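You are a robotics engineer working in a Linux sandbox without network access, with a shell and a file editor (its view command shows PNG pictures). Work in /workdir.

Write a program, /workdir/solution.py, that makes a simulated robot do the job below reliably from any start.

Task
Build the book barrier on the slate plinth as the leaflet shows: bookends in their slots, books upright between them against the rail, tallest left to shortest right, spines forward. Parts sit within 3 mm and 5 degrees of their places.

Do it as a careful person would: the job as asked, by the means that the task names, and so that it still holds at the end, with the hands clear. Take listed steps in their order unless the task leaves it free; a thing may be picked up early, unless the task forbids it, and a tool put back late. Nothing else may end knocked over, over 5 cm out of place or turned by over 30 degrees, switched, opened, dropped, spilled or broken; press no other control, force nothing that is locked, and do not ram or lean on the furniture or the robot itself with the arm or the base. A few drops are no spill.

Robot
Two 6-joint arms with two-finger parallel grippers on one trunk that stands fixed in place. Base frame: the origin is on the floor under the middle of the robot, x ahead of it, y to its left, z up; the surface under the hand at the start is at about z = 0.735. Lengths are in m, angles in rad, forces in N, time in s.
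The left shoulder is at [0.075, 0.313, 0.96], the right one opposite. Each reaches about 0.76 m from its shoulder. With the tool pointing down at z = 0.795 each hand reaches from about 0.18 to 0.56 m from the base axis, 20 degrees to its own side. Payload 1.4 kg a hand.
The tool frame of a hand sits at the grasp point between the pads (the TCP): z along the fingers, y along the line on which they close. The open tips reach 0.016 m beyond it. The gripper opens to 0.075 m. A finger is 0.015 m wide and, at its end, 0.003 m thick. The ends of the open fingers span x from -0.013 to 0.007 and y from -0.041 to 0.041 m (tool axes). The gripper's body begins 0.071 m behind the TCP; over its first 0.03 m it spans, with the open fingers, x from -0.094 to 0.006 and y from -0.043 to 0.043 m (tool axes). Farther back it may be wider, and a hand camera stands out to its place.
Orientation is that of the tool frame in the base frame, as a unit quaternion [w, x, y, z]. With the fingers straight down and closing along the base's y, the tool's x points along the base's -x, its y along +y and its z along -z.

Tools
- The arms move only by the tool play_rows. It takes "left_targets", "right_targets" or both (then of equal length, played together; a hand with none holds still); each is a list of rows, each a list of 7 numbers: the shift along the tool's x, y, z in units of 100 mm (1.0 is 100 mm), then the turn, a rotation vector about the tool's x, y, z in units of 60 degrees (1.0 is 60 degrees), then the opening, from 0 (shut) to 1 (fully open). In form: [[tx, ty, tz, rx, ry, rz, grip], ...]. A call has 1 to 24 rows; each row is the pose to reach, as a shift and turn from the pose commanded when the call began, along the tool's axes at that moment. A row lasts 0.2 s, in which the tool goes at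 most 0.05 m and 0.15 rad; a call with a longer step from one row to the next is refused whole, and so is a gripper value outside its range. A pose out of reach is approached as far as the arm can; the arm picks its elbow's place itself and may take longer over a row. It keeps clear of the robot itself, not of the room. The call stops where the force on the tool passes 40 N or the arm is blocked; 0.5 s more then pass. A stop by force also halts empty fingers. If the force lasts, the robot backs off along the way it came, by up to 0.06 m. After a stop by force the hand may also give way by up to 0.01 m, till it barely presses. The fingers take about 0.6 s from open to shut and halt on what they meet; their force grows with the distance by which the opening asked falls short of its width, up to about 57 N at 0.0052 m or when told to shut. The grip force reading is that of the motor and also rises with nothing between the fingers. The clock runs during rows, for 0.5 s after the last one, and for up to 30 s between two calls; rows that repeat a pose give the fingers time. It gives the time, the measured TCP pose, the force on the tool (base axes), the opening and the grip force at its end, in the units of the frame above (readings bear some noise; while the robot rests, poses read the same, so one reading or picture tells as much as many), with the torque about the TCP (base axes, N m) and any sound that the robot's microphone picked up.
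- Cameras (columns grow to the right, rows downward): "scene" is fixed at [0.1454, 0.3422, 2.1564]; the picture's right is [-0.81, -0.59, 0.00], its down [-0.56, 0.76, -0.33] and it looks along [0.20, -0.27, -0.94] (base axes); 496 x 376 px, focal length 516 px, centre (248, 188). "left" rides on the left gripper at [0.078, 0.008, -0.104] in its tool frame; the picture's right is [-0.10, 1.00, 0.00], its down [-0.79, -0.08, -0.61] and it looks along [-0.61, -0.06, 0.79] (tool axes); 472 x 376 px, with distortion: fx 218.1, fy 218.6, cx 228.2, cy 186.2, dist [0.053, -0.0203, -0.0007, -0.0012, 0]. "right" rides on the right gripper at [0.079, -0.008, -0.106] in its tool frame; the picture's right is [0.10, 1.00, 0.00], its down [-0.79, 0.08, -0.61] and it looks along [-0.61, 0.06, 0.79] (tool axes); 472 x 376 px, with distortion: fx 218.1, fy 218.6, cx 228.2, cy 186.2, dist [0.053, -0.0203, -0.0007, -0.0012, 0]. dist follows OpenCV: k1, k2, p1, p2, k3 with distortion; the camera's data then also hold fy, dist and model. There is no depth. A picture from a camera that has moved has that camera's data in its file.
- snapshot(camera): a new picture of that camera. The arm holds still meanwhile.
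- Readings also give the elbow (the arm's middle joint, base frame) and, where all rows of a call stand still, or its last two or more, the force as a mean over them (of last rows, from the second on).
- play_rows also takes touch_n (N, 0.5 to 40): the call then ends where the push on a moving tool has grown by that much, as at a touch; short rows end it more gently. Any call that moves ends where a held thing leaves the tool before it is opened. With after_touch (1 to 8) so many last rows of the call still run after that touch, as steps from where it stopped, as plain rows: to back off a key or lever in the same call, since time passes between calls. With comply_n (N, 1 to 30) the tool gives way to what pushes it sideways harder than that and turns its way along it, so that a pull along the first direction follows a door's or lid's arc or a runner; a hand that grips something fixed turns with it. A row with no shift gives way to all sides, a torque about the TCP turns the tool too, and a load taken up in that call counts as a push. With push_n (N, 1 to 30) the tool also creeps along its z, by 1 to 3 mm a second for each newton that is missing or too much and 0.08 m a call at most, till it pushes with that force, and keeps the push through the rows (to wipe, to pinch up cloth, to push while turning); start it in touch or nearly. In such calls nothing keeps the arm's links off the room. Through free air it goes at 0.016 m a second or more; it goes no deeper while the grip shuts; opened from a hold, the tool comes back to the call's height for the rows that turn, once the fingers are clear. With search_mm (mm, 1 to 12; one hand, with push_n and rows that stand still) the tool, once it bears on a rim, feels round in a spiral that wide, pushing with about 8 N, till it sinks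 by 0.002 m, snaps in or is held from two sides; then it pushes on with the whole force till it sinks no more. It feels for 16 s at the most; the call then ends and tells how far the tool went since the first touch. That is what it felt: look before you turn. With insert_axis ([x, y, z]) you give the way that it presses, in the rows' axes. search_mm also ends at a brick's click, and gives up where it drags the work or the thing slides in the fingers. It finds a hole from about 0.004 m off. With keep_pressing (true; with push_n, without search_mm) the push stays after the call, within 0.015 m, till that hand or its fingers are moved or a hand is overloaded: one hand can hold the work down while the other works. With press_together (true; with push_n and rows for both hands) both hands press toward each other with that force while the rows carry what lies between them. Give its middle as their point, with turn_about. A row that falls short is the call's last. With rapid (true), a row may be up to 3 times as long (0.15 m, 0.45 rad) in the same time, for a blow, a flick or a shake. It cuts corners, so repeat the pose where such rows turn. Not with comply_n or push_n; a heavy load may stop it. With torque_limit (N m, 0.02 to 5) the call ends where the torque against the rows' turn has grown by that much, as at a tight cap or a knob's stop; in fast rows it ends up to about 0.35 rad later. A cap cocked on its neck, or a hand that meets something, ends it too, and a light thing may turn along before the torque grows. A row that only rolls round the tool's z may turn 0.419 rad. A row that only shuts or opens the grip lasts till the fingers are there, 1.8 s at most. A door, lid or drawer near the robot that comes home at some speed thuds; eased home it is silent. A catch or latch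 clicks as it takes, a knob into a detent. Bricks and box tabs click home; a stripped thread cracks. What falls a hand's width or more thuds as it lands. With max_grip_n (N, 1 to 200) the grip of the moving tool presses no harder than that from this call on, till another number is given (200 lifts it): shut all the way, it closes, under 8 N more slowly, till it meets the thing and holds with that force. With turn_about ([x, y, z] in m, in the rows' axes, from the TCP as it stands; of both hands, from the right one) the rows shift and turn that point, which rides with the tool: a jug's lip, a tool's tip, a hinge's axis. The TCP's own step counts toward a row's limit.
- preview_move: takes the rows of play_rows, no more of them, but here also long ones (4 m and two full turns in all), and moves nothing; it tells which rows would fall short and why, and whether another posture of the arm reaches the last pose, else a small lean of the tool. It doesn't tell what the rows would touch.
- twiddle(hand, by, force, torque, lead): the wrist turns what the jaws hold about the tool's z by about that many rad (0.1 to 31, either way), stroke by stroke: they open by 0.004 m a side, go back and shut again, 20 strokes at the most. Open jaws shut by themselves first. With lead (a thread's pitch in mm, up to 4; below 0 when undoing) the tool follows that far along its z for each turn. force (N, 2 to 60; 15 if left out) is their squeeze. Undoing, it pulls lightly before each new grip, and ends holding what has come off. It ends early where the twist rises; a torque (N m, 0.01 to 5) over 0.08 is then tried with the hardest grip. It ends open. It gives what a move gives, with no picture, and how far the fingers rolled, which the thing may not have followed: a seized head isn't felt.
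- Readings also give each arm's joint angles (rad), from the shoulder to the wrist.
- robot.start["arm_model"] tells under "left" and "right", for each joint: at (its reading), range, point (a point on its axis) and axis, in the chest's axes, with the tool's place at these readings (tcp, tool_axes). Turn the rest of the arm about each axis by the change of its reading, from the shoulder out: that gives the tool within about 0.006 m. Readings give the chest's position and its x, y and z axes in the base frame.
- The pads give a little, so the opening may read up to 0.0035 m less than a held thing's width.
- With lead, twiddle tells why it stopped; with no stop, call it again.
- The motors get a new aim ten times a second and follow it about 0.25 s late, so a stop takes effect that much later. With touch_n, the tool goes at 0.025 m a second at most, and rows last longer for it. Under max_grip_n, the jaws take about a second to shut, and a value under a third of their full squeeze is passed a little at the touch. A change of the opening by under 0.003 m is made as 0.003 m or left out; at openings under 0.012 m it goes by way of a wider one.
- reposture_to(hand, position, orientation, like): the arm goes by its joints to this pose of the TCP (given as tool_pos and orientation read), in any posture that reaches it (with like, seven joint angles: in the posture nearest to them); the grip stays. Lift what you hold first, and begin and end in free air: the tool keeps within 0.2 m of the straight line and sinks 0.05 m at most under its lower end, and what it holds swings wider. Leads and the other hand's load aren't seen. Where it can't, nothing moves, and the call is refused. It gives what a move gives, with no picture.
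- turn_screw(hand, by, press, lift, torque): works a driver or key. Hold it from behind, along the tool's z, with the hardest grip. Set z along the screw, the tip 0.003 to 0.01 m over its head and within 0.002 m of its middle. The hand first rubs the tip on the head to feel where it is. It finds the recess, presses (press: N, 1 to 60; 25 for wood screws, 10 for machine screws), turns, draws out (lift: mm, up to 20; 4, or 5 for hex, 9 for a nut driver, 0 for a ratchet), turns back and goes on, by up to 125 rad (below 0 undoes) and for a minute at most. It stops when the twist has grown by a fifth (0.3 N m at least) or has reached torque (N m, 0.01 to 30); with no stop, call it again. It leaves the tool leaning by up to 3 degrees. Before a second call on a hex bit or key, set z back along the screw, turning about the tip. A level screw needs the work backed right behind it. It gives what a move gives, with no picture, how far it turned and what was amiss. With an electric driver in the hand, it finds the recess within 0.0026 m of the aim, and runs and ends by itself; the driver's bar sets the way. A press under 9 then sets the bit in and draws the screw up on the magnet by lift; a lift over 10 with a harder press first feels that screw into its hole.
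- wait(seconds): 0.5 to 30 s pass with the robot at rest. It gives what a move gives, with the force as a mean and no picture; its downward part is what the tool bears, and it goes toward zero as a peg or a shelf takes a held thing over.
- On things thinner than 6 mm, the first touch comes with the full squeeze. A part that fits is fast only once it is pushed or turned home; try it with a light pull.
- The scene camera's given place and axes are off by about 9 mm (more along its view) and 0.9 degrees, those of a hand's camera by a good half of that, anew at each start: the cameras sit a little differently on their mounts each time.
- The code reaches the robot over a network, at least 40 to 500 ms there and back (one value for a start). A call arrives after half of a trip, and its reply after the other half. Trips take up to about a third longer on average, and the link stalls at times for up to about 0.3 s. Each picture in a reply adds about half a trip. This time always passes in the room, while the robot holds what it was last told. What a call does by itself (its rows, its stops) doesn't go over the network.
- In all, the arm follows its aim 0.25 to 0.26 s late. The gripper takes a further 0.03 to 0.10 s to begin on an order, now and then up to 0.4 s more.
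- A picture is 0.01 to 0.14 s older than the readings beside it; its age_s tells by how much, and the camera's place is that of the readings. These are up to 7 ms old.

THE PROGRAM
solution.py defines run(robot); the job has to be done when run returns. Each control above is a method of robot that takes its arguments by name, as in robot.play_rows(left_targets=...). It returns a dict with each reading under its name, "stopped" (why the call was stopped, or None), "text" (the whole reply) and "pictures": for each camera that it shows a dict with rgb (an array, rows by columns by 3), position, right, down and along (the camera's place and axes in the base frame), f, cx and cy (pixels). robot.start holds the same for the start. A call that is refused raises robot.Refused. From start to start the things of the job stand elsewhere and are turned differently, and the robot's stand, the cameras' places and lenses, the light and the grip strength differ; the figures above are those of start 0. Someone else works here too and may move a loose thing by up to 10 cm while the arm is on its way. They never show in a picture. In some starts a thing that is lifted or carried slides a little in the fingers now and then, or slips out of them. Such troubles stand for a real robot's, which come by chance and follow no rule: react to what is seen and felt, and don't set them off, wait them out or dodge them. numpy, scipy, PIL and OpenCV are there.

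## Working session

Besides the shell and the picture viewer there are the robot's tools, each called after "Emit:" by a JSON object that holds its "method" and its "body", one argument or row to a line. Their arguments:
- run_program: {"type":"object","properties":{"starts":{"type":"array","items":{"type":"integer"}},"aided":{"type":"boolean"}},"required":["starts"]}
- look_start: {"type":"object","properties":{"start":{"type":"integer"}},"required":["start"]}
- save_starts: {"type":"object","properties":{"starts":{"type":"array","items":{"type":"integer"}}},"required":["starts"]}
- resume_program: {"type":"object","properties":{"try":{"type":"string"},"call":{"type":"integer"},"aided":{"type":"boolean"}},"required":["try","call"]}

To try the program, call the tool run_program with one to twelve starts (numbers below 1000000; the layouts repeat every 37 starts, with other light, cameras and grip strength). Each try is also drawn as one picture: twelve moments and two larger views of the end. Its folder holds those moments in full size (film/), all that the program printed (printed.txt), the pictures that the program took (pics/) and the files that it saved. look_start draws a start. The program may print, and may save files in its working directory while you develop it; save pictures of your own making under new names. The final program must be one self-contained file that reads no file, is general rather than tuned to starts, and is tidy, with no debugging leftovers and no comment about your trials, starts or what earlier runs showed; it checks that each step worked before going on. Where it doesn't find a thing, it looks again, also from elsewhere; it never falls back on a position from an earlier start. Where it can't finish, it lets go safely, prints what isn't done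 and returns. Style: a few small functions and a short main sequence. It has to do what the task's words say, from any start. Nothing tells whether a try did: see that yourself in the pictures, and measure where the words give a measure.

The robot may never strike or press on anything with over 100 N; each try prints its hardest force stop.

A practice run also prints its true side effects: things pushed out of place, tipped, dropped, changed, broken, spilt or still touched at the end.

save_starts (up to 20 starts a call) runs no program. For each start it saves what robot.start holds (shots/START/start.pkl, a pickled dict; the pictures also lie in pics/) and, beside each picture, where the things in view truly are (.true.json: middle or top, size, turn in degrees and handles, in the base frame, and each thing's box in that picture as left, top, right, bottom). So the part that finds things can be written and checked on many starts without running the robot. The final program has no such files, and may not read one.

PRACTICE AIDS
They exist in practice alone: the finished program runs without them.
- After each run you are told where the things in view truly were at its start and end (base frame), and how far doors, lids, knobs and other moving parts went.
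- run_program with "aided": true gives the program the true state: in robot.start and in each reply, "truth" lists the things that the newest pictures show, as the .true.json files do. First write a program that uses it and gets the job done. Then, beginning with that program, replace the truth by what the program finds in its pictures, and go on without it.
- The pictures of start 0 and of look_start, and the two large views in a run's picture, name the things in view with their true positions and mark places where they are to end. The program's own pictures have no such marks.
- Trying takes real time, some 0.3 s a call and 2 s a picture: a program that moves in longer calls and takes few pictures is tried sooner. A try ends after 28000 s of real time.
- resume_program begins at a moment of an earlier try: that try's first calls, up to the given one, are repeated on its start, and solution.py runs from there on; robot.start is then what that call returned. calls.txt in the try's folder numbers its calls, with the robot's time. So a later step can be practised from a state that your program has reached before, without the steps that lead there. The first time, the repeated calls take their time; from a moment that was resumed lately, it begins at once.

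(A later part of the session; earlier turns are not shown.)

View /tmp/a.jpg

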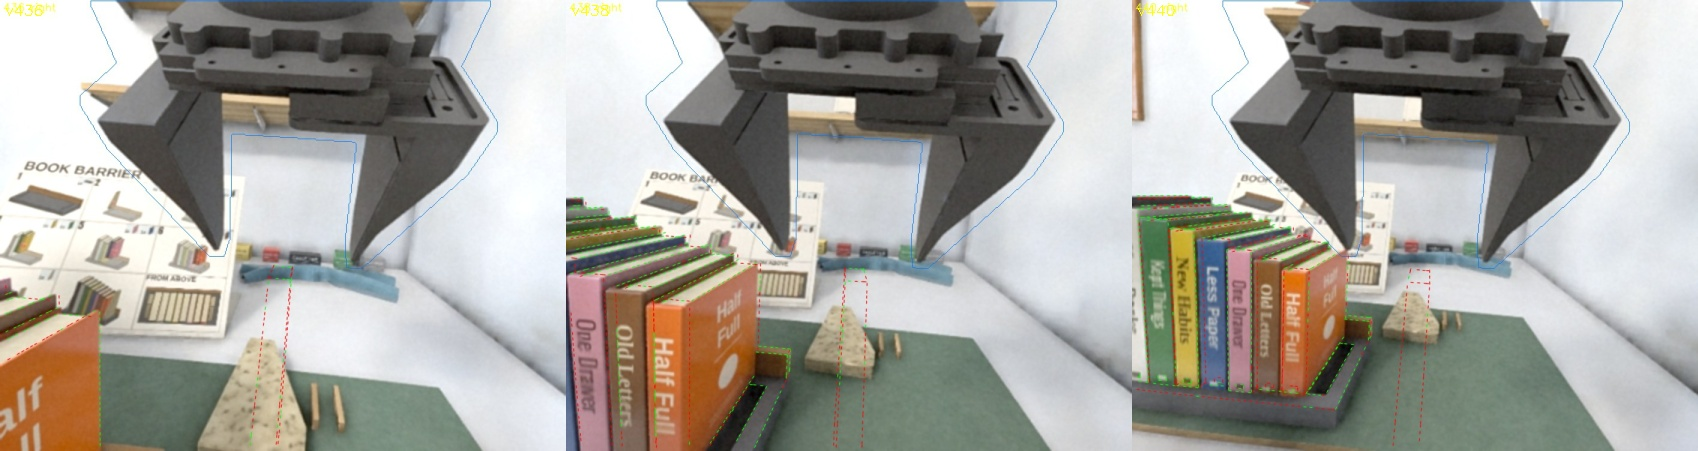

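```bash
cd /workdir && ls && wc -l dev/*.py && cat dev/core.py
```

```text
__pycache__
dev
pics
runs
shots
solution.py
start0
view
     5 dev/a1.py
    20 dev/a2.py
    11 dev/a3.py
    19 dev/a4.py
    14 dev/a5.py
    17 dev/a6.py
    43 dev/ba.py
    48 dev/base.py
   675 dev/core.py
   651 dev/core_old.py
   174 dev/dbg.py
    15 dev/e1.py
  1099 dev/final.py
   101 dev/fing.py
    87 dev/fing2.py
    91 dev/fing3.py
    20 dev/j1.py
     4 dev/j2.py
    13 dev/j3.py
    29 dev/kin.py
    12 dev/mm.py
    11 dev/mont.py
    13 dev/overview.py
    20 dev/reach.py
    12 dev/sum.py
    11 dev/t1.py
    14 dev/t2.py
    34 dev/t3.py
    26 dev/t4.py
    17 dev/t5.py
    41 dev/t6.py
    34 dev/t7.py
    20 dev/t8.py
    30 dev/t9.py
   424 dev/task.py
   295 dev/task_old.py
    34 dev/vis0.py
   123 dev/vis1.py
    23 dev/x1.py
  4330 total
"""Builds the book barrier: the left bookend, the books from the tallest to the shortest, the right bookend.

The hand cameras match models of the parts to their pictures, which also corrects the arms' readings.
Books are stood on the plinth sticking out and then pushed to the rail; bookends go in corner first.
"""
from contextlib import suppress

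import cv2
import numpy as np
from scipy.ndimage import gaussian_filter1d
from scipy.optimize import minimize
from scipy.spatial import ConvexHull
from scipy.spatial.transform import Rotation

MM, DEG = 0.001, np.pi / 180
UP, ROUND = (0, 0, 1), ((0, 1), (1, 3), (3, 2), (2, 0))
inv, norm = np.linalg.inv, np.linalg.norm

# The kit. Sizes are in m, colours are shares of the table's white.
BOARD_Z = 0.744
PLINTH_TOP, RAIL_X, SLOT_X, SLOT_Y, SLOT_DEPTH = 0.024, 0.0555, -0.0048, 0.1194, 0.013
BOOK_DEPTH, END_THICKNESS, END_HEIGHT = 0.112, 0.018, 0.165
SLOPE = (-0.045, 0, 0.03), (0.009, 0, END_HEIGHT)  # a bookend's sloping front
COVER, SPINE, SUNK = 0.002, 0.004, 0.003
BOOKS = {  # thickness, height, colour
    "black": (0.030, 0.186, (0.34, 0.33, 0.33)),
    "white": (0.026, 0.178, (1.10, 1.07, 1.03)),
    "green": (0.028, 0.170, (0.35, 0.53, 0.37)),
    "yellow": (0.024, 0.162, (1.00, 0.86, 0.30)),
    "blue": (0.027, 0.154, (0.40, 0.50, 0.70)),
    "pink": (0.024, 0.146, (0.98, 0.67, 0.74)),
    "brown": (0.026, 0.138, (0.68, 0.48, 0.36)),
    "orange": (0.025, 0.130, (1.05, 0.51, 0.31)),
}
PAGES, GRANITE = (0.97, 0.90, 0.78), (0.78, 0.71, 0.57)
SLATE, WOOD = (0.36, 0.36, 0.375), (0.48, 0.34, 0.19)

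# The outline of the open left gripper as its camera sees it: both ends of each line, in mm, tool axes.
FINGER_LINES = MM * np.array([
    (6, 41, 11.3, 6, 45.4, -13), (6, 47.5, -17.4, 6, 60.5, -48.4), (2, 62.7, -68.3, -35, 63, -68.1),
    (-10.2, 37.6, 10.2, -22.9, 37.9, -3.3), (-28.4, 38.3, -9.6, -46, 39.5, -29.1),
    (6, -41, 11.3, 6, -45.4, -13), (6, -47.6, -17.5, 6, -61.6, -50.9), (2, -62.5, -61.2, -35, -62.2, -61.3),
    (-10.2, -37.6, 10.2, -22.9, -37.9, -3.3), (-28.4, -38.3, -9.6, -50.2, -39.8, -33.8),
    (6, 5.5, -62.9, 6, 26.5, -62.9), (-1.3, -18, -69.6, -1.3, 1.4, -69.6)]).reshape(-1, 2, 3)
FINGER = MM * np.array([(x, y, z) for z, far, thick in ((16, -7, 3), (-52, -67, 25), (-68, -78, 25))
                        for x in (6, far) for y in (0, thick)])
OPEN = 0.075
STIFFNESS = np.array([80, 80, 80, 80, 10, 10, 10])  # of the joints, in N m per rad
PLAY = 0.25 * DEG  # how much of a joint's error changes with the posture


class Trouble(Exception):
    """A step did not work."""


# ---------------------------------------------------------------- geometry

def frame(shift=(0, 0, 0), turn=(0, 0, 0)):
    T = np.eye(4)
    T[:3, :3], T[:3, 3] = cv2.Rodrigues(np.array(turn, float))[0], shift
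    return T


def coords(T):
    """The shift and the rotation vector of a frame."""
    return np.r_[T[:3, 3], Rotation.from_matrix(T[:3, :3]).as_rotvec()]


def gap(T, other):
    """How far two poses lie apart, a degree counting as a millimetre."""
    return norm(coords(inv(T) @ other) * np.repeat([1, MM / DEG], 3))


def hand(position, pitch, yaw=0):
    """A tool pose: fingers down and closing along y, then pitched forward and turned left by so many degrees."""
    return frame(position, (0, 0, yaw * DEG)) @ frame(turn=(0, np.pi - pitch * DEG, 0))


def carry(T, points):
    return points @ T[:3, :3].T + T[:3, 3]


def twists(T):
    """The twists (v, w) of shifts along and turns about the axes of a frame, one to a column."""
    return np.block([[T[:3, :3], np.cross(T[:3, 3], T[:3, :3].T).T], [np.zeros((3, 3)), T[:3, :3]]])


def box(xs, ys, zs):
    return np.array([(x, y, z) for x in xs for y in ys for z in zs], float)


def edge(a, b, faces=(UP, UP), facing=(1, 2)):
    """Points along an edge, each with its direction, the normals of the two faces that meet there,
    and the least and the most of these that may face the camera for the edge to show."""
    a, b = np.array(a), np.array(b)
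    points = np.linspace(a, b, max(2, int(norm(b - a) / (2 * MM))) + 2)[1:-1]
    return np.c_[points, np.tile(np.r_[(b - a) / norm(b - a), *faces, facing], (len(points), 1))]


def hull_edges(corners):
    hull = ConvexHull(corners)
    normals = hull.equations[:, :3]
    return [edge(*corners[np.intersect1d(hull.simplices[i], hull.simplices[j])], normals[[i, j]])
            for i, near in enumerate(hull.neighbors) for j in near if j > i and normals[i] @ normals[j] < 0.999]


def book_edges(thickness, height):
    """A hardback's edges; on its top, the borders between the cover and the sunken pages show best."""
    x, y, low, back = BOOK_DEPTH / 2, thickness / 2, height - SUNK, (-1, 0, 0)
    inner, spine = y - COVER, SPINE - x
    edges = [edge((-x, -y, 0), (-x, y, 0), (back, back)), edge((-x, -y, height), (-x, y, height), (back, UP), (1, 1)),
             edge((spine, -inner, height), (spine, inner, height), (back, UP), (2, 2)),
             edge((x - SUNK, -inner, low), (x - SUNK, inner, low))]
    mark = box([-x], (-0.32 * y, 0.32 * y), (0.024 * height, 0.057 * height))  # the publisher's, on the spine
    edges += [edge(mark[i], mark[j], (back, back)) for i, j in ROUND]
    for k in (1, -1):
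        out = (0, k, 0)
        edges += [edge((end * x, k * y, 0), (end * x, k * y, height), (out, (end, 0, 0))) for end in (1, -1)]
        edges += [edge((-x, k * y, 0), (x, k * y, 0), (out, out)),
                  edge((-x, k * y, height), (x, k * y, height), (out, UP), (1, 1)),
                  edge((spine, k * inner, height), (x, k * inner, height), (out, UP), (2, 2)),
                  edge((spine, -k * inner, low), (x - SUNK, -k * inner, low), (out, UP), (2, 2))]
    return edges


class Part:
    """A rigid thing made of coloured convex solids, with the edges and surface spots that it is known by."""

    def __init__(self, name, solids, edges, size=None):
        self.name, self.size = name, size
        self.T, self.state = np.eye(4), np.zeros(6)  # its pose, and the filter's correction to it
        self.holder, self.imprint, self.origin = None, None, None
        self.known, self.sure, self.fixed = False, False, size is None
        self.shown, self.fit, self.match = 0, 0.0, 0.0  # edge points in the last picture, and how well it agreed
        self.edges, self.edge_ids = np.vstack(edges), np.repeat(range(len(edges)), [len(e) for e in edges])
        self.hulls, spots, rng = [], [], np.random.default_rng(0)
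        for corners, colour in solids:
            hull = ConvexHull(corners)
            self.hulls.append(np.unique(hull.equations.round(7), axis=0))
            for (a, b, c), normal in zip(corners[hull.simplices], hull.equations[:, :3]):
                paint = PAGES if name in BOOKS and max(normal[0], normal[2]) > 0.5 else colour
                area = norm(np.cross(b - a, c - a)) * (0.35 if paint is PAGES else 1)
                if abs(normal[1]) > 0.5:  # sides lie in shade and are often hidden
                    paint, area = np.multiply(paint, 0.6), area * (0.03 if name in BOOKS else 0.5)
                spots += [np.r_[w @ [a, b, c], normal * area, paint] for w in rng.dirichlet((1, 1, 1), 16)]
        self.spots = rng.permutation([spot for spot in spots if spot[3] < 1e-9 and spot[5] > -1e-9])

    def pose(self):
        return (self.holder.tool() if self.holder else np.eye(4)) @ self.T @ frame(*np.split(self.state, 2))

    def hides(self, eye, points):
        back = inv(self.pose())
        eye = carry(back, eye)
        rays = carry(back, points) - eye
        reach, hidden = 1 - 3 * MM / norm(rays, axis=1), np.zeros(len(points), bool)
        for planes in self.hulls:
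            rate = rays @ planes[:, :3].T + 1e-12
            meet = -(planes[:, :3] @ eye + planes[:, 3] + 0.2 * MM) / rate
            hidden |= np.where(rate < 0, meet, 0).max(1).clip(0) < np.minimum(np.where(rate > 0, meet, 9).min(1), reach)
        return hidden


def make_kit():
    slab = box((-0.066, 0.066), (-0.146, 0.146), (0, PLINTH_TOP))
    rail = box((RAIL_X - 0.0005, 0.066), (-0.1452, 0.1452), (PLINTH_TOP - 0.0005, 0.0517))
    edges = [e for e in hull_edges(slab) + hull_edges(rail) if e[0, 2] > PLINTH_TOP - 0.0001]
    for k in (1, -1):
        rim = box((-0.0455, 0.0455), (-0.0095, 0.0095), [0]) + (SLOT_X, k * SLOT_Y, PLINTH_TOP)
        edges += [edge(rim[i], rim[j]) for i, j in ROUND]
    kit = [Part("plinth", [(slab, SLATE), (rail, WOOD)], edges)]
    for name, (thickness, height, colour) in BOOKS.items():
        size = (BOOK_DEPTH, thickness, height)
        kit.append(Part(name, [(box((-0.5, 0.5), (-0.5, 0.5), (0, 1)) * size, colour)], book_edges(*size[1:]), size))
    outline = ((-0.045, 0, 0), (0.045, 0, 0), (0.045, 0, END_HEIGHT), *SLOPE)
    wedge = np.array([(x, y * END_THICKNESS, z) for x, _, z in outline for y in (-0.5, 0.5)])
    for name in ("left bookend", "right bookend"):
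        kit.append(Part(name, [(wedge, GRANITE)], hull_edges(wedge), (0.09, END_THICKNESS, END_HEIGHT)))
    return {part.name: part for part in kit}


# ---------------------------------------------------------------- the arms

class Arm:
    """One arm. Poses given to it are true ones; it allows for the errors of its joint readings."""

    def __init__(self, robot, side):
        self.robot, self.side, self.sign, self.reply = robot, side, 1 if side == "left" else -1, robot.start
        model, chest = robot.start["arm_model"][side], np.array(robot.start["chest position"])
        self.at, self.axes, self.points = np.array(model["at"]), np.array(model["axis"]), model["point"] + chest
        self.ranges = np.array(model["range"])
        self.home = frame(model["tcp"] + chest, Rotation.from_matrix(np.transpose(model["tool_axes"])).as_rotvec())
        self.mount = inv(self.read_pose()) @ camera_frame(robot.start["pictures"][side])
        self.state = np.zeros(26)  # joint offsets, joint play, the shoulder's shift and turn, the camera's
        self.opening, self.white, self.seen_at = OPEN, None, self.joints()
        self.aim, self.loads = self.read_pose(), []  # the commanded pose; forces and the tool's points where they act
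        self.outline = Part("fingers", [], [edge(a, b, facing=(0, 2)) for a, b in FINGER_LINES * (1, self.sign, 1)])
        self.outline.holder = self

    def read(self, what):
        return np.array(self.reply[f"{self.side}_{what}"])

    def joints(self):
        return self.read("joint angles")

    def read_pose(self):
        return frame(self.read("tool_pos"), Rotation.from_quat(np.roll(self.read("orientation"), -1)).as_rotvec())

    def chain(self, joints):
        """The tool frame at these joint angles, and the twists of the joints."""
        T, columns = np.eye(4), []
        for axis, point, angle in zip(self.axes, self.points, joints - self.at):
            columns.append(np.r_[np.cross(carry(T, point), T[:3, :3] @ axis), T[:3, :3] @ axis])
            T = T @ frame(point) @ frame(turn=axis * angle) @ frame(-point)
        return T @ self.home, np.transpose(columns)

    def true_chain(self, joints):
        T, J = self.chain(joints + self.state[:7] + self.state[7:14])
        return frame(self.state[14:17], self.state[17:20]) @ T, J

    def error(self, joints):
        """What takes the tool from where it is read to where it is, at these joint readings."""
        return self.true_chain(joints)[0] @ inv(self.chain(joints)[0])

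    def tool(self):
        return self.error(self.joints()) @ self.read_pose()

    def solve(self, goal):
        """The joint readings at which the tool truly has this pose, and whether the arm gets there with ease."""
        joints = self.joints()
        for _ in range(30):
            T, J = self.true_chain(joints)
            J = np.vstack([J[:3] + np.cross(J[3:].T, T[:3, 3]).T, 0.3 * J[3:]])
            miss = np.r_[goal[:3, 3] - T[:3, 3], 0.3 * coords(goal @ inv(T))[3:]]
            joints = joints + np.linalg.solve(J.T @ J + 1e-4 * np.eye(7), J.T @ miss).clip(-0.3, 0.3)
            if norm(miss) < MM:
                break
        room = np.minimum(joints - self.ranges[:, 0], self.ranges[:, 1] - joints)[self.axes.any(1)]
        return joints, norm(miss) < MM and room.min() > 0.1 and joints[3] > 0.4

    def aim_for(self, goal):
        """The pose to command for the tool to come to this true pose, with the soft joints giving way to its loads."""
        joints = self.solve(goal)[0]
        T, J = self.chain(joints)
        torques = sum(J.T @ np.r_[force, np.cross(carry(T, point), force)] for force, point in self.loads)
        return self.chain(joints - torques / STIFFNESS)[0] @ inv(T) @ inv(self.error(joints)) @ goal

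    def play(self, aim, opening=None, pace=0.04):
        """Commands a straight move, at most so far in each row."""
        self.opening = self.opening if opening is None else opening
        way = coords(inv(self.aim) @ aim)
        count = int(np.clip(np.ceil(max(norm(way[:3]) / pace, norm(way[3:]) / 0.13)), 1, 23))
        rows = [[*(10 * step[:3]).tolist(), *(step[3:] / (60 * DEG)).tolist(), min(1.0, float(self.opening / OPEN))]
                for step in np.linspace(0 * way, way, count + 1)[1:]]
        self.reply = self.robot.play_rows(**{f"{self.side}_targets": rows + rows[-1:]})
        if self.reply["stopped"]:
            self.aim = self.read_pose()
            raise Trouble(self.reply["stopped"])
        self.aim = self.aim_for(self.tool()) if "out of reach" in self.reply["text"] else aim
        if gap(self.aim, aim) > 15 * MM:
            raise Trouble(f"the {self.side} arm cannot reach")

    def move(self, goal, opening=None, pace=0.04):
        self.play(self.aim_for(goal), opening, pace)

    def nudge(self, goal):
        """Shifts the command by most of what the tool lacks to this true pose."""
        self.play(self.aim @ frame(*np.split(0.8 * coords(inv(self.tool()) @ goal), 2)))

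    def go(self, goal, within=4 * MM, opening=None, pace=0.04):
        """Moves through free air, and on as long as friction in the joints leaves the tool off the goal."""
        self.move(goal, opening, pace)
        for most in (0.04, 0.03, 0.02, 0.012):
            if gap(self.tool(), goal) > most:
                raise Trouble(f"the {self.side} arm is held back")
< truncated lines 324-445 >
...tangents)[:, None] + steps * normals[:, None]).astype(np.float32)
            profile += cv2.remap(self.image, at, None, cv2.INTER_LINEAR, borderMode=cv2.BORDER_REPLICATE) / 5
        return norm(profile[:, 4:] - profile[:, :-4], axis=2)

    def nearest_edges(self, pixels, normals, reach):
        """How far along each normal the picture's edge lies, and how well it shows."""
        strength = self.contrast(pixels, normals, reach + 0.5)
        before, here, after = strength[:, :-2], strength[:, 1:-1], strength[:, 2:]
        steps = np.arange(-reach, reach + 0.1, 0.5)
        merit = (here > before) * (here >= after) * np.sqrt(here) * np.exp(-0.8 * (steps / reach) ** 2)
        best = np.arange(len(pixels)), merit.argmax(1)
        finer = 0.25 * (before - after)[best] / np.minimum((before - 2 * here + after)[best], -1e-6)
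        return steps[best[1]] + finer.clip(-0.25, 0.25), ((here[best] - 0.03) / 0.06).clip(0, 1) * (merit[best] > 0)


class Imprint:
    """The pattern on the front of a part as the hand that has just gripped it sees it; it tells how the part slides."""

    def __init__(self, view, part):
        foot, top = ((-BOOK_DEPTH / 2, 0, 0), (-BOOK_DEPTH / 2, 0, part.size[2])) if part.name in BOOKS else SLOPE
        front = np.linspace(foot, top, 160)[:, None] + np.linspace(-0.3, 0.3, 7)[:, None] * (0, part.size[1], 0)
        self.points = front[view.shows(view.project(carry(part.pose(), front)))]
        self.pattern = view.pattern(carry(part.pose(), self.points)[None])[0]

    def find(self, view, part):
        """How well the pattern is found again, and the part's new pose in the hand if it has slid."""
        inside = inv(view.arm.tool()) @ part.pose()
        pivot = frame(turn=coords(inside)[3:])

        def poses(slides):
            return np.array([pivot @ frame((x * MM, 0, z * MM), (0, turn * DEG, 0)) @ pivot.T @ inside
                             for x, z, turn in slides])

        def merit(slides):
            T = view.arm.tool() @ poses(slides)
            found = view.pattern(self.points @ T[:, :3, :3].transpose(0, 2, 1) + T[:, None, :3, 3]) @ self.pattern
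            return found - np.square(slides) @ (2e-3, 1e-4, 2e-4)

        def refine(slide):
            simplex = slide + np.vstack([np.zeros(3), 0.5 * np.eye(3)])
            return minimize(lambda s: -merit([s])[0], slide, method="Nelder-Mead",
                            options={"initial_simplex": simplex, "xatol": 0.03})

        best = refine(np.zeros(3))
        if best.fun > -0.75:
            grid = box(np.arange(-4, 5, 2), np.arange(-24, 4, 0.8), np.arange(-8, 17, 1))
            merits = np.concatenate([merit(some) for some in np.array_split(grid, 20)])
            best = min([best, *map(refine, grid[np.argsort(-merits)[:4]])], key=lambda result: result.fun)
        return -best.fun, poses([best.x])[0] if -best.fun > merit([np.zeros(3)])[0] + 0.06 else None


def search(views, part, others):
    """Standing poses around the plinth at which the part's colours stand out in the pictures, the best first."""
    def match(poses, spots=part.spots, in_front=()):
        matches, shares = np.transpose([view.likeness(spots, poses, in_front) for view in views], (1, 0, 2))
        return (matches * shares).sum(0) / (shares.sum(0) + 0.2 * len(views) ** 0.5)

    def standing_out(poses, *args):
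        beside = [match(poses @ frame((0, k * max(0.04, np.ptp(part.edges[:, 1])), 0)), *args) for k in (1, -1)]
        return match(poses, *args) - 0.8 * np.minimum(*beside)

    step, rng, found = 0.01 if part.size else 0.02, np.random.default_rng(0), []
    grid = box(np.arange(0.33, 0.76, step), np.arange(-0.6, 0.6, step), [BOARD_Z])
    for other in others:
        local = carry(inv(other.pose()), grid)[:, :2]
        free = (np.abs(local) > np.ptp(other.edges[:, :2], axis=0) / 2 + (0.04, 0.008)).any(1)
        if other.name == "plinth" and part.name in BOOKS:
            on_top = (np.abs(local) < (0.06, 0.1)).all(1)
            grid[on_top, 2] += PLINTH_TOP
            free = (free | on_top) & (local[:, 0] < 0.18)
        elif other.name == "plinth":
            free &= (local[:, 0] < 0.25) & ((local[:, 1] > 0) == (part.name == "left bookend"))
        grid = grid[free]
    poses = np.tile(np.eye(4), (len(grid), 1, 1))
    poses[:, :3, 3] = grid
    merits = standing_out(poses, part.spots[:48])
    for _ in range(3):
        best = np.r_[grid[merits.argmax()], 0, 0, 0]
        merits[(np.abs(grid - best[:3]) < (6.1 * step, 2.1 * step, 1)).all(1)] = -1
        for size in (1, 0.6, 0.3):
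            tries = best + rng.normal(size=(60, 6)) * size * (2 * step, 0.6 * step, 0, 0, 0, 10 * DEG)
            rated = match(np.array([frame(t[:3], t[3:]) for t in tries])) - 0.4 * tries[:, 5] ** 2
            best = tries[np.argsort(-rated)[:4]].mean(0)
        pose = frame(best[:3], best[3:])
        found.append((standing_out(pose[None], part.spots, others)[0], pose))
    return sorted(found, key=lambda result: -result[0])


class World:
    """Where the parts and the arms truly are: one Kalman filter, fed with the edges in the hands' pictures."""

    def __init__(self, robot):
        self.robot, self.parts = robot, make_kit()
        self.plinth = self.parts["plinth"]
        self.arms = {side: Arm(robot, side) for side in ("left", "right")}
        things = [*self.arms.values(), *self.parts.values()]
        self.x, first = np.zeros(sum(len(thing.state) for thing in things)), 0
        self.P = np.zeros((len(self.x), len(self.x)))
        for thing in things:
            last = first + len(thing.state)
            thing.index, thing.state, first = np.arange(first, last), self.x[first:last], last
        for arm in self.arms.values():
            spread = np.r_[DEG * np.repeat([1, 2.3], [4, 3]), [PLAY] * 7, MM * np.array([7, 7, 4]),
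                           DEG * np.array([0.3, 0.6, 0.5]), [5 * MM] * 3, [0.5 * DEG] * 3]
            self.P[arm.index, arm.index] = spread ** 2

    def known(self):
        return [part for part in self.parts.values() if part.known]

    def missing(self):
        return [name for name, part in self.parts.items() if not part.known]

    def put(self, part, T, spread, holder=None):
        """Starts the estimate of a part afresh, measured from the plinth or from the hand that holds it."""
        shared = self.P[self.plinth.index]
        self.P = self.P - shared.T @ inv(shared[:, self.plinth.index] + 1e-12 * np.eye(6)) @ shared
        part.T, part.holder, part.known, part.state[:] = T, holder, True, 0
        self.P[part.index], self.P[:, part.index] = 0, 0
        self.doubt(part, spread)

    def doubt(self, part, spread):
        """Notes that a part may have moved by so many mm along and degrees about its axes."""
        self.P[part.index, part.index] += np.square(np.multiply(spread, [MM] * 3 + [DEG] * 3))
        part.sure = False

    def loosen(self, arm, extra=0.0):
        """Forgets the joints' play as far as the arm has moved since it was last seen."""
        moved, play = np.abs(arm.joints() - arm.seen_at), arm.index[7:14]
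        kept = np.exp(-2 * moved.max() - np.minimum(30 * moved, 0.1))
        arm.seen_at = arm.joints()
        self.x[play] *= kept
        self.P[play] *= kept[:, None]
        self.P[:, play] *= kept
        self.P[play, play] += (1 - kept ** 2) * PLAY ** 2 + extra ** 2

    def lever(self, part, view):
        """How each state twists the part against the camera."""
        A = np.zeros((6, len(self.x)))
        for arm, sign in ((view.arm, -1), (part.holder, 1)):
            if arm:
                J = arm.true_chain(arm.joints())[1]
                A[:, arm.index[:20]] += sign * np.c_[J, J, np.eye(6)]
        A[:, view.arm.index[20:]] -= twists(view.T)
        if part.known:
            A[:, part.index] += twists(part.pose())
        return A

    def outlines(self, view, parts):
        """The visible edge points of these parts: pixels, normals, how the states move them, weights,
        how far off they may be, and owners."""
        view.update()
        others, found = self.known(), []
        for owner, part in enumerate(parts):
            pixels, normals, pull, ids = view.edges(part, others)
            weight = 1 / (1 + np.bincount(ids)[ids] / 12)
            blur = np.hypot(1, 0.5 * MM * norm(pull[:, :3], axis=1) * bool(part.hulls))
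            found.append((pixels, normals, pull @ self.lever(part, view), weight, blur, np.full(len(ids), owner)))
        return [np.concatenate(column) for column in zip(*found)]

    def align(self, view, parts):
        """Finds the likeliest overlay of these parts on the picture by a random search within the doubt."""
        pixels, normals, J, weight, _, _ = self.outlines(view, parts)
        if len(pixels) < 8:
            return 0
        sizes, ways = np.linalg.eigh(self.P)
        root, rng = ways * np.sqrt(sizes.clip(0)), np.random.default_rng(0)
        _, gains, ways = np.linalg.svd(J @ root / np.sqrt(len(J)), full_matrices=False)
        if gains[0] < 0.6:
            return 0
        basis = root @ ways[:np.clip((gains > 0.3).sum(), 2, 8)].T
        moves, reach = J @ basis, int(min(3.5 * norm(gains) + 3, 40))
        strength = ((view.contrast(pixels, normals, reach) - 0.025) / 0.1).clip(0, 1) ** 0.7
        strength = (strength - 0.7 * gaussian_filter1d(strength, 10)) * weight[:, None]
        results = []
        for _ in range(4):
            mean, spread = np.zeros(basis.shape[1]), 1.5 * np.eye(basis.shape[1])
            for _ in range(8):
                blur = np.clip(0.5 * np.sqrt(np.mean(np.sum(moves @ spread * moves, 1))), 1.2, 4)
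                tries = rng.multivariate_normal(mean, spread, 500)
                at = (2 * (tries @ moves.T + reach)).round().astype(int).clip(0, 4 * reach)
                merit = gaussian_filter1d(strength, blur)[np.arange(len(J)), at].sum(1) - 0.15 * (tries ** 2).sum(1)
                best = tries[np.argsort(-merit)[:25]]
                mean, spread = best.mean(0), 1.3 * np.cov(best.T)
            results.append((merit.max(), mean))
        self.x += basis @ max(results, key=lambda result: result[0])[1]
        return gains[0]

    def settle(self, view, parts, lead=0.0):
        """Overlays these parts on the picture and rates each. Returns the fit of all, and the states and
        covariance that it implies; the filter itself stays as it was."""
        prior, P, good = self.x.copy(), self.P, np.zeros(1)
        self.x += lead
        if self.align(view, parts) > 4:
            self.align(view, parts)
        for reach in (3, 2, 1.5):
            pixels, normals, J, weight, blur, owners = self.outlines(view, parts)
            if len(pixels) < 8:
                P, good, owners = self.P, np.zeros(1), np.full(1, -1)
                break
            misses, trust = view.nearest_edges(pixels, normals, reach)
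            left, drift = misses, self.x - prior
            for _ in range(3):
                weights = weight * trust / (1 + (left / (0.35 * reach * blur)) ** 2) ** 2 / (0.4 * blur) ** 2
                P = np.linalg.solve(np.eye(len(P)) + self.P @ (J.T * weights) @ J, self.P)
                step = P @ (J.T @ (weights * (misses + J @ drift))) - drift
                left = misses - J @ step
            self.x += step
            good = trust * np.exp(-(left / (0.8 * blur)) ** 2)
        view.update()
        for owner, part in enumerate(parts):
            part.shown = (owners == owner).sum()
            part.fit = good[owners == owner].sum() / max(part.shown, 1)
            if part.known:
                others = [other for other in self.known() if other is not part]
                part.match = view.likeness(part.spots, part.pose()[None], others)[0][0]
        x, self.x[:] = self.x.copy(), prior
        return good.mean(), x, (P + P.T) / 2

    def fuse(self, view, parts, lead=0.0, least=0.42, likeness=0.0):
        """Takes in what the picture says of these parts, if their edges and colours fit it."""
        fit, x, P = self.settle(view, parts, lead)
        if fits := fit >= least and parts[0].match >= likeness:
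            self.x[:], self.P = x, P
        view.update()
        return fits

    def reorient(self, view, part):
        """Takes in a picture in which a known part shows far from where the arm's readings put it."""
        A = inv(twists(part.pose())) @ self.lever(part, view)
        gain = self.P @ A.T @ inv(A @ self.P @ A.T + np.diag(np.repeat([8 * MM, 3 * DEG], 3) ** 2))
        return any(self.fuse(view, [part], gain @ coords(inv(part.pose()) @ pose), 0.55)
                   for _, pose in search([view], part, []))

    def find(self, views, part):
        """Searches the pictures for a part whose place is not known."""
        merit, pose = search(views, part, self.known())[0]
        if merit > 0.15:
            self.put(part, pose, (10, 4, 0, 0, 0, 5) if part.size else (15, 15, 0, 0, 0, 4))
        return part.known

    def snapshot(self, arm):
        for each in self.arms.values():
            self.loosen(each)
        view = View(arm, self.robot.snapshot(camera=arm.side)["pictures"][arm.side], self.arms.values())
        if arm.read("grip_width") > OPEN - 0.3 * MM:
            self.fuse(view, [arm.outline], least=0.6)
            view.cover(self.arms.values())
        return view

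    def follow(self, view, part):
        """Takes in how a held part has slid in the fingers."""
        found, inside = part.imprint.find(view, part)
        if found < 0.4:
            raise Trouble(f"the {part.name} has slipped in the fingers")
        if inside is not None:
            self.put(part, inside, (0.7, 0.3, 0.5, 0.3, 0.5, 0.3), part.holder)

    def look(self, arm, target=None, least=0.42, likeness=0.0):
        """Takes a picture with this hand and brings all that shows well in it, and the target, up to date."""
        view = self.snapshot(arm)
        for part in self.known():
            if part.holder is arm:
                if part.imprint:
                    self.follow(view, part)
                self.fuse(view, [part])
            elif not part.fixed:
                self.P[part.index, part.index] += np.square((0.1 * MM, 0.1 * MM, 0, 0, 0, 0.1 * DEG))
        landmarks = [part for part in self.known() if part.sure]
        view.placed = bool(landmarks) and self.fuse(view, landmarks)
        for part in landmarks:
            if view.placed and not part.fixed and part.shown >= 50 and part.fit + part.match < 0.45:
                part.known = part.sure = False
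        for part in sorted(self.known(), key=lambda part: part is not target):
            if part is target:
                part.sure = part.sure or self.fuse(view, [part], 0.0, least, likeness)
            elif view.placed and not (part.sure or part.holder) and len(view.edges(part, self.known())[0]) >= 70:
                part.sure = self.fuse(view, [part], least=0.55, likeness=0.3)
        return view
```

```bash
cd /workdir && cat dev/task.py
```

```text
# ---------------------------------------------------------------- getting about

CELL, HEADROOM, TALLEST = 0.004, 0.025, 0.21
CAMERA = box((0.06, 0.096), (-0.024, 0.024), (-0.124, -0.086))
LOOKOUTS = (((0.34, 0.08, 1.02), 15, 0), ((0.40, 0.04, 1.0), 28, 25), ((0.30, 0.22, 1.0), 30, 0),
            ((0.32, 0.40, 1.03), 22, -15))  # the left hand's position, pitch and yaw
BY_CLARITY = ("yellow", "orange", "blue", "green", "pink", "brown", "black", "white", "left bookend", "right bookend")


def shifted(T, x=0.0, y=0.0, z=0.0):
    return frame((x, y, z)) @ T


def cells(points):
    return tuple(np.moveaxis(((points[..., :2] + (0, 0.8)) / CELL).astype(int).clip(0, 399), -1, 0))


def skyline(world):
    """A map of how high things stand, widened by a margin; a missing part might stand anywhere."""
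    heights = np.full((400, 400), BOARD_Z + TALLEST * bool(world.missing()))
    for part in world.known():
        if not part.holder:
            points = carry(part.pose(), part.edges[:, :3])
            np.maximum.at(heights, cells(points), points[:, 2])
    return cv2.dilate(heights, np.ones((9, 9)))


def route(world, arm, goal):
    """The stops on the shortest way to a pose that leads the hand and its load over all that stands between."""
    start, heights = arm.tool(), skyline(world)
    bulk = [((corners[:, None] + corners) / 2).reshape(-1, 3) for corners in (*arm.solids(), CAMERA)]
    bulk += [carry(inv(start) @ part.pose(), part.edges[::5, :3]) for part in world.known() if part.holder is arm]
    bulk = np.unique(np.vstack(bulk).round(3), axis=0)

    def level(A, B):
        points = np.linspace(*[carry(shifted(T, z=-T[2, 3]), bulk) for T in (A, B)], int(gap(A, B) / 0.02) + 2)
        return (heights[cells(points)] - points[..., 2]).max() + HEADROOM

    def raised(T, z):
        return shifted(T, z=z - T[2, 3])

    middle, routes = start @ frame(*np.split(coords(inv(start) @ goal) / 2, 2)), []
    around = box(np.arange(-0.15, 0.16, 0.05), np.arange(-0.2, 0.21, 0.04), [0])
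    for via in (start, goal, *[shifted(middle, *step) for step in around if middle[0, 3] + step[0] > 0.32]):
        first, second = level(start, via), level(via, goal)
        stops = [raised(start, max(start[2, 3], first)), raised(via, max(first, second, min(start[2, 3], goal[2, 3]))),
                 raised(goal, max(goal[2, 3], second))]
        routes.append((norm(np.diff(np.array([start, *stops, goal])[:, :3, 3], axis=0), axis=1).sum(), stops))
    for _, stops in sorted(routes, key=lambda way: way[0]):
        stops = [T for T, last in zip(stops, [start, *stops]) if min(gap(T, last), gap(T, goal)) > 5 * MM]
        if all(arm.solve(T)[1] for T in stops):
            return stops
    raise Trouble(f"the {arm.side} arm finds no free way")


def travel(world, arm, goal, opening=None, within=10 * MM):
    for stop in route(world, arm, goal):
        arm.go(stop, 10 * MM)
    arm.go(goal, within, opening)


def nearer_arm(world, part):
    return world.arms["left" if part.pose()[1, 3] > world.plinth.pose()[1, 3] else "right"]


def clear_hands(world):
    """Puts down whatever the hands hold and takes them out of the way."""
    for part in world.known():
        if part.holder:
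            put_back(world, part.holder, part)
    for arm in world.arms.values():
        aside, arm.loads = hand((0.30, arm.sign * 0.38, 1.03), 40), []
        if arm.opening == 0:
            arm.set_opening(0.045)
        if gap(arm.tool(), aside) > 0.08:
            travel(world, arm, aside, OPEN)


# ---------------------------------------------------------------- finding the parts

def confirm(world, arm, part, spread, likeness=0.1):
    """Measures a part that may be off by so much, and makes sure that it is still there."""
    world.doubt(part, spread)
    world.look(arm, part, 0.55, likeness)
    if not part.sure:
        raise Trouble(f"the {part.name} is not where it was")


def inspect(world, part):
    """Looks at a part from close by and above, follows it up if it stands elsewhere, or else forgets its place."""
    arm = nearer_arm(world, part)
    over = hand((-0.086, 0, 0.225), 30) if part.name in BOOKS else hand((-0.06, 0, 0.215), 45)
    for _ in range(3):
        with suppress(Trouble):
            travel(world, arm, frame(part.pose()[:3, 3]) @ over, OPEN)
        world.doubt(part, (10, 4, 0, 0, 0, 4))
        view = world.look(arm, part, 0.55, 0.2)
        part.known = part.sure
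        if part.sure or not world.find([view], part):
            return
    part.known = False


def survey(world, shift):
    """Looks over the table with both hands and searches the pictures for the missing parts."""
    plinth, views = world.plinth, []
    for arm in world.arms.values():
        clear_hands(world)
        for (x, y, z), pitch, yaw in LOOKOUTS:
            travel(world, arm, hand((x + shift, arm.sign * (y + shift), z), pitch, arm.sign * yaw), OPEN)
            view = world.look(arm)
            if not plinth.known and world.find([view], plinth):
                plinth.known = plinth.sure = view.placed = world.fuse(view, [plinth], least=0.55)
            elif plinth.known and not view.placed:
                view.placed = world.reorient(view, plinth)
            views.append(view)
    found = [part for part in map(world.parts.get, BY_CLARITY) if not part.known and world.find(views, part)]
    for part in sorted(found, key=lambda part: abs(abs(part.pose()[1, 3] - plinth.pose()[1, 3]) - 0.29)):
        if part.name in BOOKS and not part.sure:
            inspect(world, part)


def locate(world, part):
    """Makes sure of where a part stands; searches the table, anew from other places, for all that is missing."""
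    for shift in (0, 0.02, -0.02, 0.04):
        if world.missing():
            survey(world, shift)
        if part.known:
            inspect(world, part)
        if not world.missing():
            return
    raise Trouble(f"cannot find the {', '.join(world.missing())}")


# ---------------------------------------------------------------- handling

def places():
    """Where the parts belong, in the plinth's frame and in the leaflet's order."""
    found, y = {"left bookend": frame((SLOT_X, SLOT_Y, PLINTH_TOP - SLOT_DEPTH))}, SLOT_Y - END_THICKNESS / 2
    slack = (2 * y - sum(book[0] for book in BOOKS.values())) / (len(BOOKS) + 1)
    for name, (thickness, _, _) in BOOKS.items():
        y -= slack + thickness
        found[name] = frame((RAIL_X - BOOK_DEPTH / 2, y + thickness / 2, PLINTH_TOP))
    return found | {"right bookend": shifted(found["left bookend"], y=-2 * SLOT_Y)}


PLACES = places()


def offset(world, part):
    """How a part lies against its place, in mm and degrees."""
    return coords(inv(world.plinth.pose() @ PLACES[part.name]) @ part.pose()) / np.repeat([MM, DEG], 3)


def in_place(world, part):
    return part.known and (np.abs(offset(world, part)) < (3, 3, 3.5, 5, 5, 5)).all()


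def standing(world, T):
    """The upright pose on the plinth or the board under this one."""
    on_plinth = (np.abs((inv(world.plinth.pose()) @ T)[:2, 3]) < (0.066, 0.146)).all()
    return frame((*T[:2, 3], BOARD_Z + PLINTH_TOP * on_plinth), (0, 0, np.arctan2(T[1, 0], T[0, 0])))


def weight(part):
    return 5600 * np.prod(part.size) if part.name in BOOKS else 5.4


def bear(arm, part, push=(0, 0, 0), at=(0, 0, 0)):
    """Lets the arm's commands allow for a held part's weight, and for a push that it is to give with a point of it."""
    middle = (0, 0, part.size[2] / 2) if part.name in BOOKS else (0.009, 0, 0.07)
    points = carry(inv(arm.tool()) @ part.pose(), np.array([middle, at]))
    arm.loads = list(zip(-np.array([(0, 0, weight(part)), push]), points))


def bringing(arm, part, T):
    """The tool's pose that brings the held part to this pose."""
    return T @ inv(part.pose()) @ arm.tool()


def grips(arm, part):
    return abs(arm.read("grip_width") - part.size[1]) < 3.5 * MM


def pick_up(world, arm, part):
    """Shuts the hand on a part, which the pads turn and shift into line, and sees that it comes up."""
    arm.set_opening(0)
    if not grips(arm, part):
        raise Trouble(f"the hand did not close on the {part.name}")
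    part.origin, part.imprint, inside = part.pose(), None, inv(arm.tool()) @ part.pose()
    inside = frame(inside[:3, 3] * (1, 0, 1), (0, np.arctan2(inside[0, 2], inside[0, 0]), 0))
    world.put(part, inside, (0.7, 0.4, 0.5, 0.4, 0.3, 0.4), arm)
    part.imprint = Imprint(world.look(arm), part)
    bear(arm, part)
    arm.move(shifted(arm.tool(), z=0.016), pace=0.01)
    world.loosen(arm, 0.2 * DEG)
    world.look(arm)


def bring(world, arm, part, place):
    """Carries the held part to a pose over the plinth, and watches it in the fingers at each stop."""
    for _ in range(8):
        goal, grip = bringing(arm, part, world.plinth.pose() @ place), part.T
        for stop in (*route(world, arm, goal), goal):
            bear(arm, part)
            arm.go(stop, 8 * MM)
            world.look(arm)
            if gap(part.T, grip) > 3 * MM:
                break
        else:
            return
    raise Trouble(f"the {part.name} keeps sliding")


def let_go(world, arm, part):
    """Opens the hand on a part that stands."""
    arm.loads = []
    arm.move(arm.tool(), pace=0.01)
    T = standing(world, part.pose())
    arm.set_opening(part.size[1] + 0.016)
    world.put(part, T, (2, 0.7, 0, 0, 0, 0.7))


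def put_back(world, arm, part):
    """Stands a part where it was taken from, a bookend beside its holder, unless it has left the fingers."""
    if grips(arm, part):
        goal = bringing(arm, part, part.origin)
        if norm((goal - arm.tool())[:2, 3]) > 0.025:
            goal = shifted(goal, y=0 if part.name in BOOKS else 0.04 * arm.sign)
            bear(arm, part)
            travel(world, arm, shifted(goal, z=0.02))
        arm.loads = []
        arm.move(goal, pace=0.01)
    let_go(world, arm, part)


# ---------------------------------------------------------------- books

PITCH, GRIP_HEIGHT, FINGERTIP = 48, 0.108, 0.017  # at this pitch the tips lie so far ahead of the TCP


def at_spine(book, depth, lift=0.0):
    """The tool's pose with the TCP so deep inside a book's spine."""
    return book.pose() @ hand((depth - BOOK_DEPTH / 2, 0, GRIP_HEIGHT + lift), PITCH)


def grip_book(world, arm, book):
    travel(world, arm, at_spine(book, -0.028, 0.012), book.size[1] + 0.016, 4 * MM)
    confirm(world, arm, book, (6, 3, 0, 0, 0, 1.5))
    arm.go(at_spine(book, 0.006), 2.5 * MM, pace=0.012)
    pick_up(world, arm, book)


def stick_out(arm, book):
    """How far a held book must stand out of the row for the fingers to stay clear of its neighbour."""
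    return max((inv(book.pose()) @ arm.tool())[0, 3] + BOOK_DEPTH / 2 + FINGERTIP + 0.006, 0.027)


def set_down(world, arm, book):
    """Stands the held book in its lane, in small hops until it is right."""
    correction = np.array([0, 1.5, 0, 0, 0, 0])
    for hop in range(9):
        out = stick_out(arm, book)
        target = shifted(PLACES[book.name], -out) @ frame(*np.split(correction * np.repeat([MM, DEG], 3), 2))
        goal = bringing(arm, book, world.plinth.pose() @ target)
        bear(arm, book)
        arm.move(shifted(goal, 0, -0.006, 0.01))
        arm.move(goal, pace=0.005)
        arm.loads = []
        arm.move(shifted(goal, z=-0.002), pace=0.01)
        seen = world.look(arm).placed
        off = offset(world, book) + (out / MM, 0, 0, 0, 0, 0)
        if seen and (np.abs(off) < np.multiply((3, 0.8, 2.5, 1.2, 2.5, 1.2), 1 + 0.2 * hop)).all():
            break
        correction -= 0.65 * off.clip(-4, 4) * (1, 1, 0, 1, 0, 1)
    let_go(world, arm, book)
    arm.go(at_spine(book, -FINGERTIP - 0.01, 0.004), 3 * MM, pace=0.015)
    world.look(arm, book)
    if not book.sure or abs(offset(world, book)[1]) > 3:
        raise Trouble(f"the {book.name} book does not stand in its lane")


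def push_home(world, arm, book):
    """Pushes a standing book against the rail with two fingertips, steering by what the camera sees."""
    arm.set_opening(0.012)
    arm.go(at_spine(book, -FINGERTIP - 0.004), 1.8 * MM)
    touch, side = inv(book.pose()) @ at_spine(book, -FINGERTIP), 0.0
    touch[1, 3] = (inv(book.pose()) @ arm.tool())[1, 3]
    arm.loads = [(np.array([-0.6 * weight(book), 0, 0]), np.array([-0.007, 0, 0.016]))]
    for ahead in (-20, -12, -4, 5):
        if ahead > offset(world, book)[0]:
            arm.move(shifted(world.plinth.pose() @ PLACES[book.name] @ touch, ahead * MM, side * MM), pace=0.005)
            world.put(book, standing(world, arm.tool() @ inv(touch)), (2, 1.5, 0, 0, 0, 1))
            world.look(arm, book)
            off = offset(world, book)
            side -= 0.8 * (off[1] - off[5] * DEG * BOOK_DEPTH / 2 / MM)
    arm.loads = []
    arm.move(at_spine(book, -FINGERTIP - 0.03, 0.01), pace=0.015)
    world.doubt(book, (1.5, 1, 0, 0, 0, 0.5))
    world.look(arm, book)
    if not book.sure or offset(world, book)[0] < -1.5:
        raise Trouble(f"the {book.name} book is not seen at the rail")


def place_book(world, book):
    arm, (ahead, aside, *_) = nearer_arm(world, book), offset(world, book)
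    if ahead > -22 and abs(aside) < 8:  # too deep in the row to be gripped
        travel(world, arm, at_spine(book, -FINGERTIP - 0.012, 0.004), book.size[1] + 0.016, 3 * MM)
        confirm(world, arm, book, (3, 1.5, 0, 0, 0, 1))
    else:
        grip_book(world, arm, book)
        bring(world, arm, book, shifted(PLACES[book.name], -0.03, -0.022, 0.026))
        set_down(world, arm, book)
    push_home(world, arm, book)


# ---------------------------------------------------------------- bookends

def grip_end(world, arm, end):
    arm.go(end.pose() @ hand((-0.02, 0, END_HEIGHT + 0.005), 45))
    confirm(world, arm, end, (6, 3, 0, 0, 0, 1.5))
    arm.go(end.pose() @ hand((0.017, 0, END_HEIGHT - 0.009), 45), 2 * MM, 0.04, pace=0.012)
    pick_up(world, arm, end)


def tilted(sign, x, y, z, pitch=4, lean=8, yaw=0):
    """A bookend's pose, tipped back and outward, with its lowest corner so many mm back, outward and up
    from that corner of the slot's rim."""
    corner = frame((0.045, sign * END_THICKNESS / 2, 0))
    at = frame((SLOT_X + x * MM, sign * (SLOT_Y + y * MM), PLINTH_TOP + z * MM))
    return at @ corner @ frame(turn=DEG * np.array([-sign * lean, pitch, yaw])) @ inv(corner)


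def insert(world, arm, end):
    """Drops a corner of the held bookend into its slot, presses it into the slot's corner and sets it upright."""
    def press(pose, back=0.0, outward=0.0, down=2.0):
        bear(arm, end, (back, arm.sign * outward, -down), (0.045, arm.sign * END_THICKNESS / 2, 0))
        arm.move(bringing(arm, end, world.plinth.pose() @ tilted(arm.sign, *pose)), pace=0.005)

    def depths():
        world.look(arm)
        foot = box((-0.045, 0.045), (-END_THICKNESS / 2, END_THICKNESS / 2), [0])
        return (PLINTH_TOP - carry(inv(world.plinth.pose()) @ end.pose(), foot)[:, 2]) / MM

    for inward, outward in ((5, 1.5), (8, 2), (3, 2.5), (12, 2.5), (18, 2)):
        bring(world, arm, end, tilted(arm.sign, -8, 14, 20))
        press((-8, 5, 6), down=0)
        press((-8, -inward, 4), down=0)
        press((-8, -inward, -1), down=1.5)
        press((-8, 0, -4, 4, 7), outward=outward)
        if depths().max() < 3:
            continue
        press((0, 0, -5, 4, 3), back=2.5, outward=0.3)
        press((0, 0, -7, 2, 1), back=2)
        for yaw, back in ((0, 0), (1.5, 2), (-1.5, 2), (0, -1)):
            press((0, 0, -8, 0, 0, yaw), back)
            if depths().min() > 4:
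                return
    raise Trouble(f"the {end.name} does not go into its slot")


def place_end(world, end):
    arm = world.arms[end.name.split()[0]]
    if not in_place(world, end):
        grip_end(world, arm, end)
        insert(world, arm, end)
        bear(arm, end)
        arm.move(arm.tool(), pace=0.005)
        arm.set_opening(END_THICKNESS + 0.016)
        arm.loads = []
        world.put(end, world.plinth.pose() @ PLACES[end.name], (0.4, 0.4, 4, 1.5, 1.5, 0.4))
        arm.move(shifted(arm.tool(), -0.03, 0, 0.04))
        world.look(arm, end)
    if not (end.sure and in_place(world, end)):
        raise Trouble(f"the {end.name} is not seated")


# ---------------------------------------------------------------- the job

def install(world, part):
    """Gets a part into its place, starting over where a step fails."""
    for _ in range(6):
        try:
            clear_hands(world)
            locate(world, part)
            (place_book if part.name in BOOKS else place_end)(world, part)
            part.fixed = True
            return
        except Trouble as trouble:
            print(f"Starting over with the {part.name}: {trouble}.")
    raise Trouble(f"the {part.name} could not be placed")


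def review(world):
    """Measures the finished row once more from the front, each half with the hand on its side."""
    for arm in world.arms.values():
        clear_hands(world)
        travel(world, arm, world.plinth.pose() @ hand((-0.125, arm.sign * 0.06, 0.16), 45), OPEN)
        half = [world.parts[name] for name, place in PLACES.items() if place[1, 3] * arm.sign > 0]
        for part in half:
            world.doubt(part, (1, 1, 0, 0, 0, 0))
        view = world.look(arm)
        for part in half:
            part.fixed = part.sure = part.sure or world.fuse(view, [part], least=0.28, likeness=0.15)


def undone(world):
    return [name for name in PLACES if not (world.parts[name].fixed and in_place(world, world.parts[name]))]


def run(robot):
    world = World(robot)
    try:
        for _ in range(2):
            if names := undone(world):
                for name in names:
                    install(world, world.parts[name])
                review(world)
    except (Trouble, robot.Refused) as trouble:
        print(f"Stopped: {trouble}.")
    with suppress(Trouble, robot.Refused):
        clear_hands(world)
    names = undone(world)
    print(f"Not seen in place: {', '.join(names)}." if names else "The barrier stands; all parts are in place.")
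```

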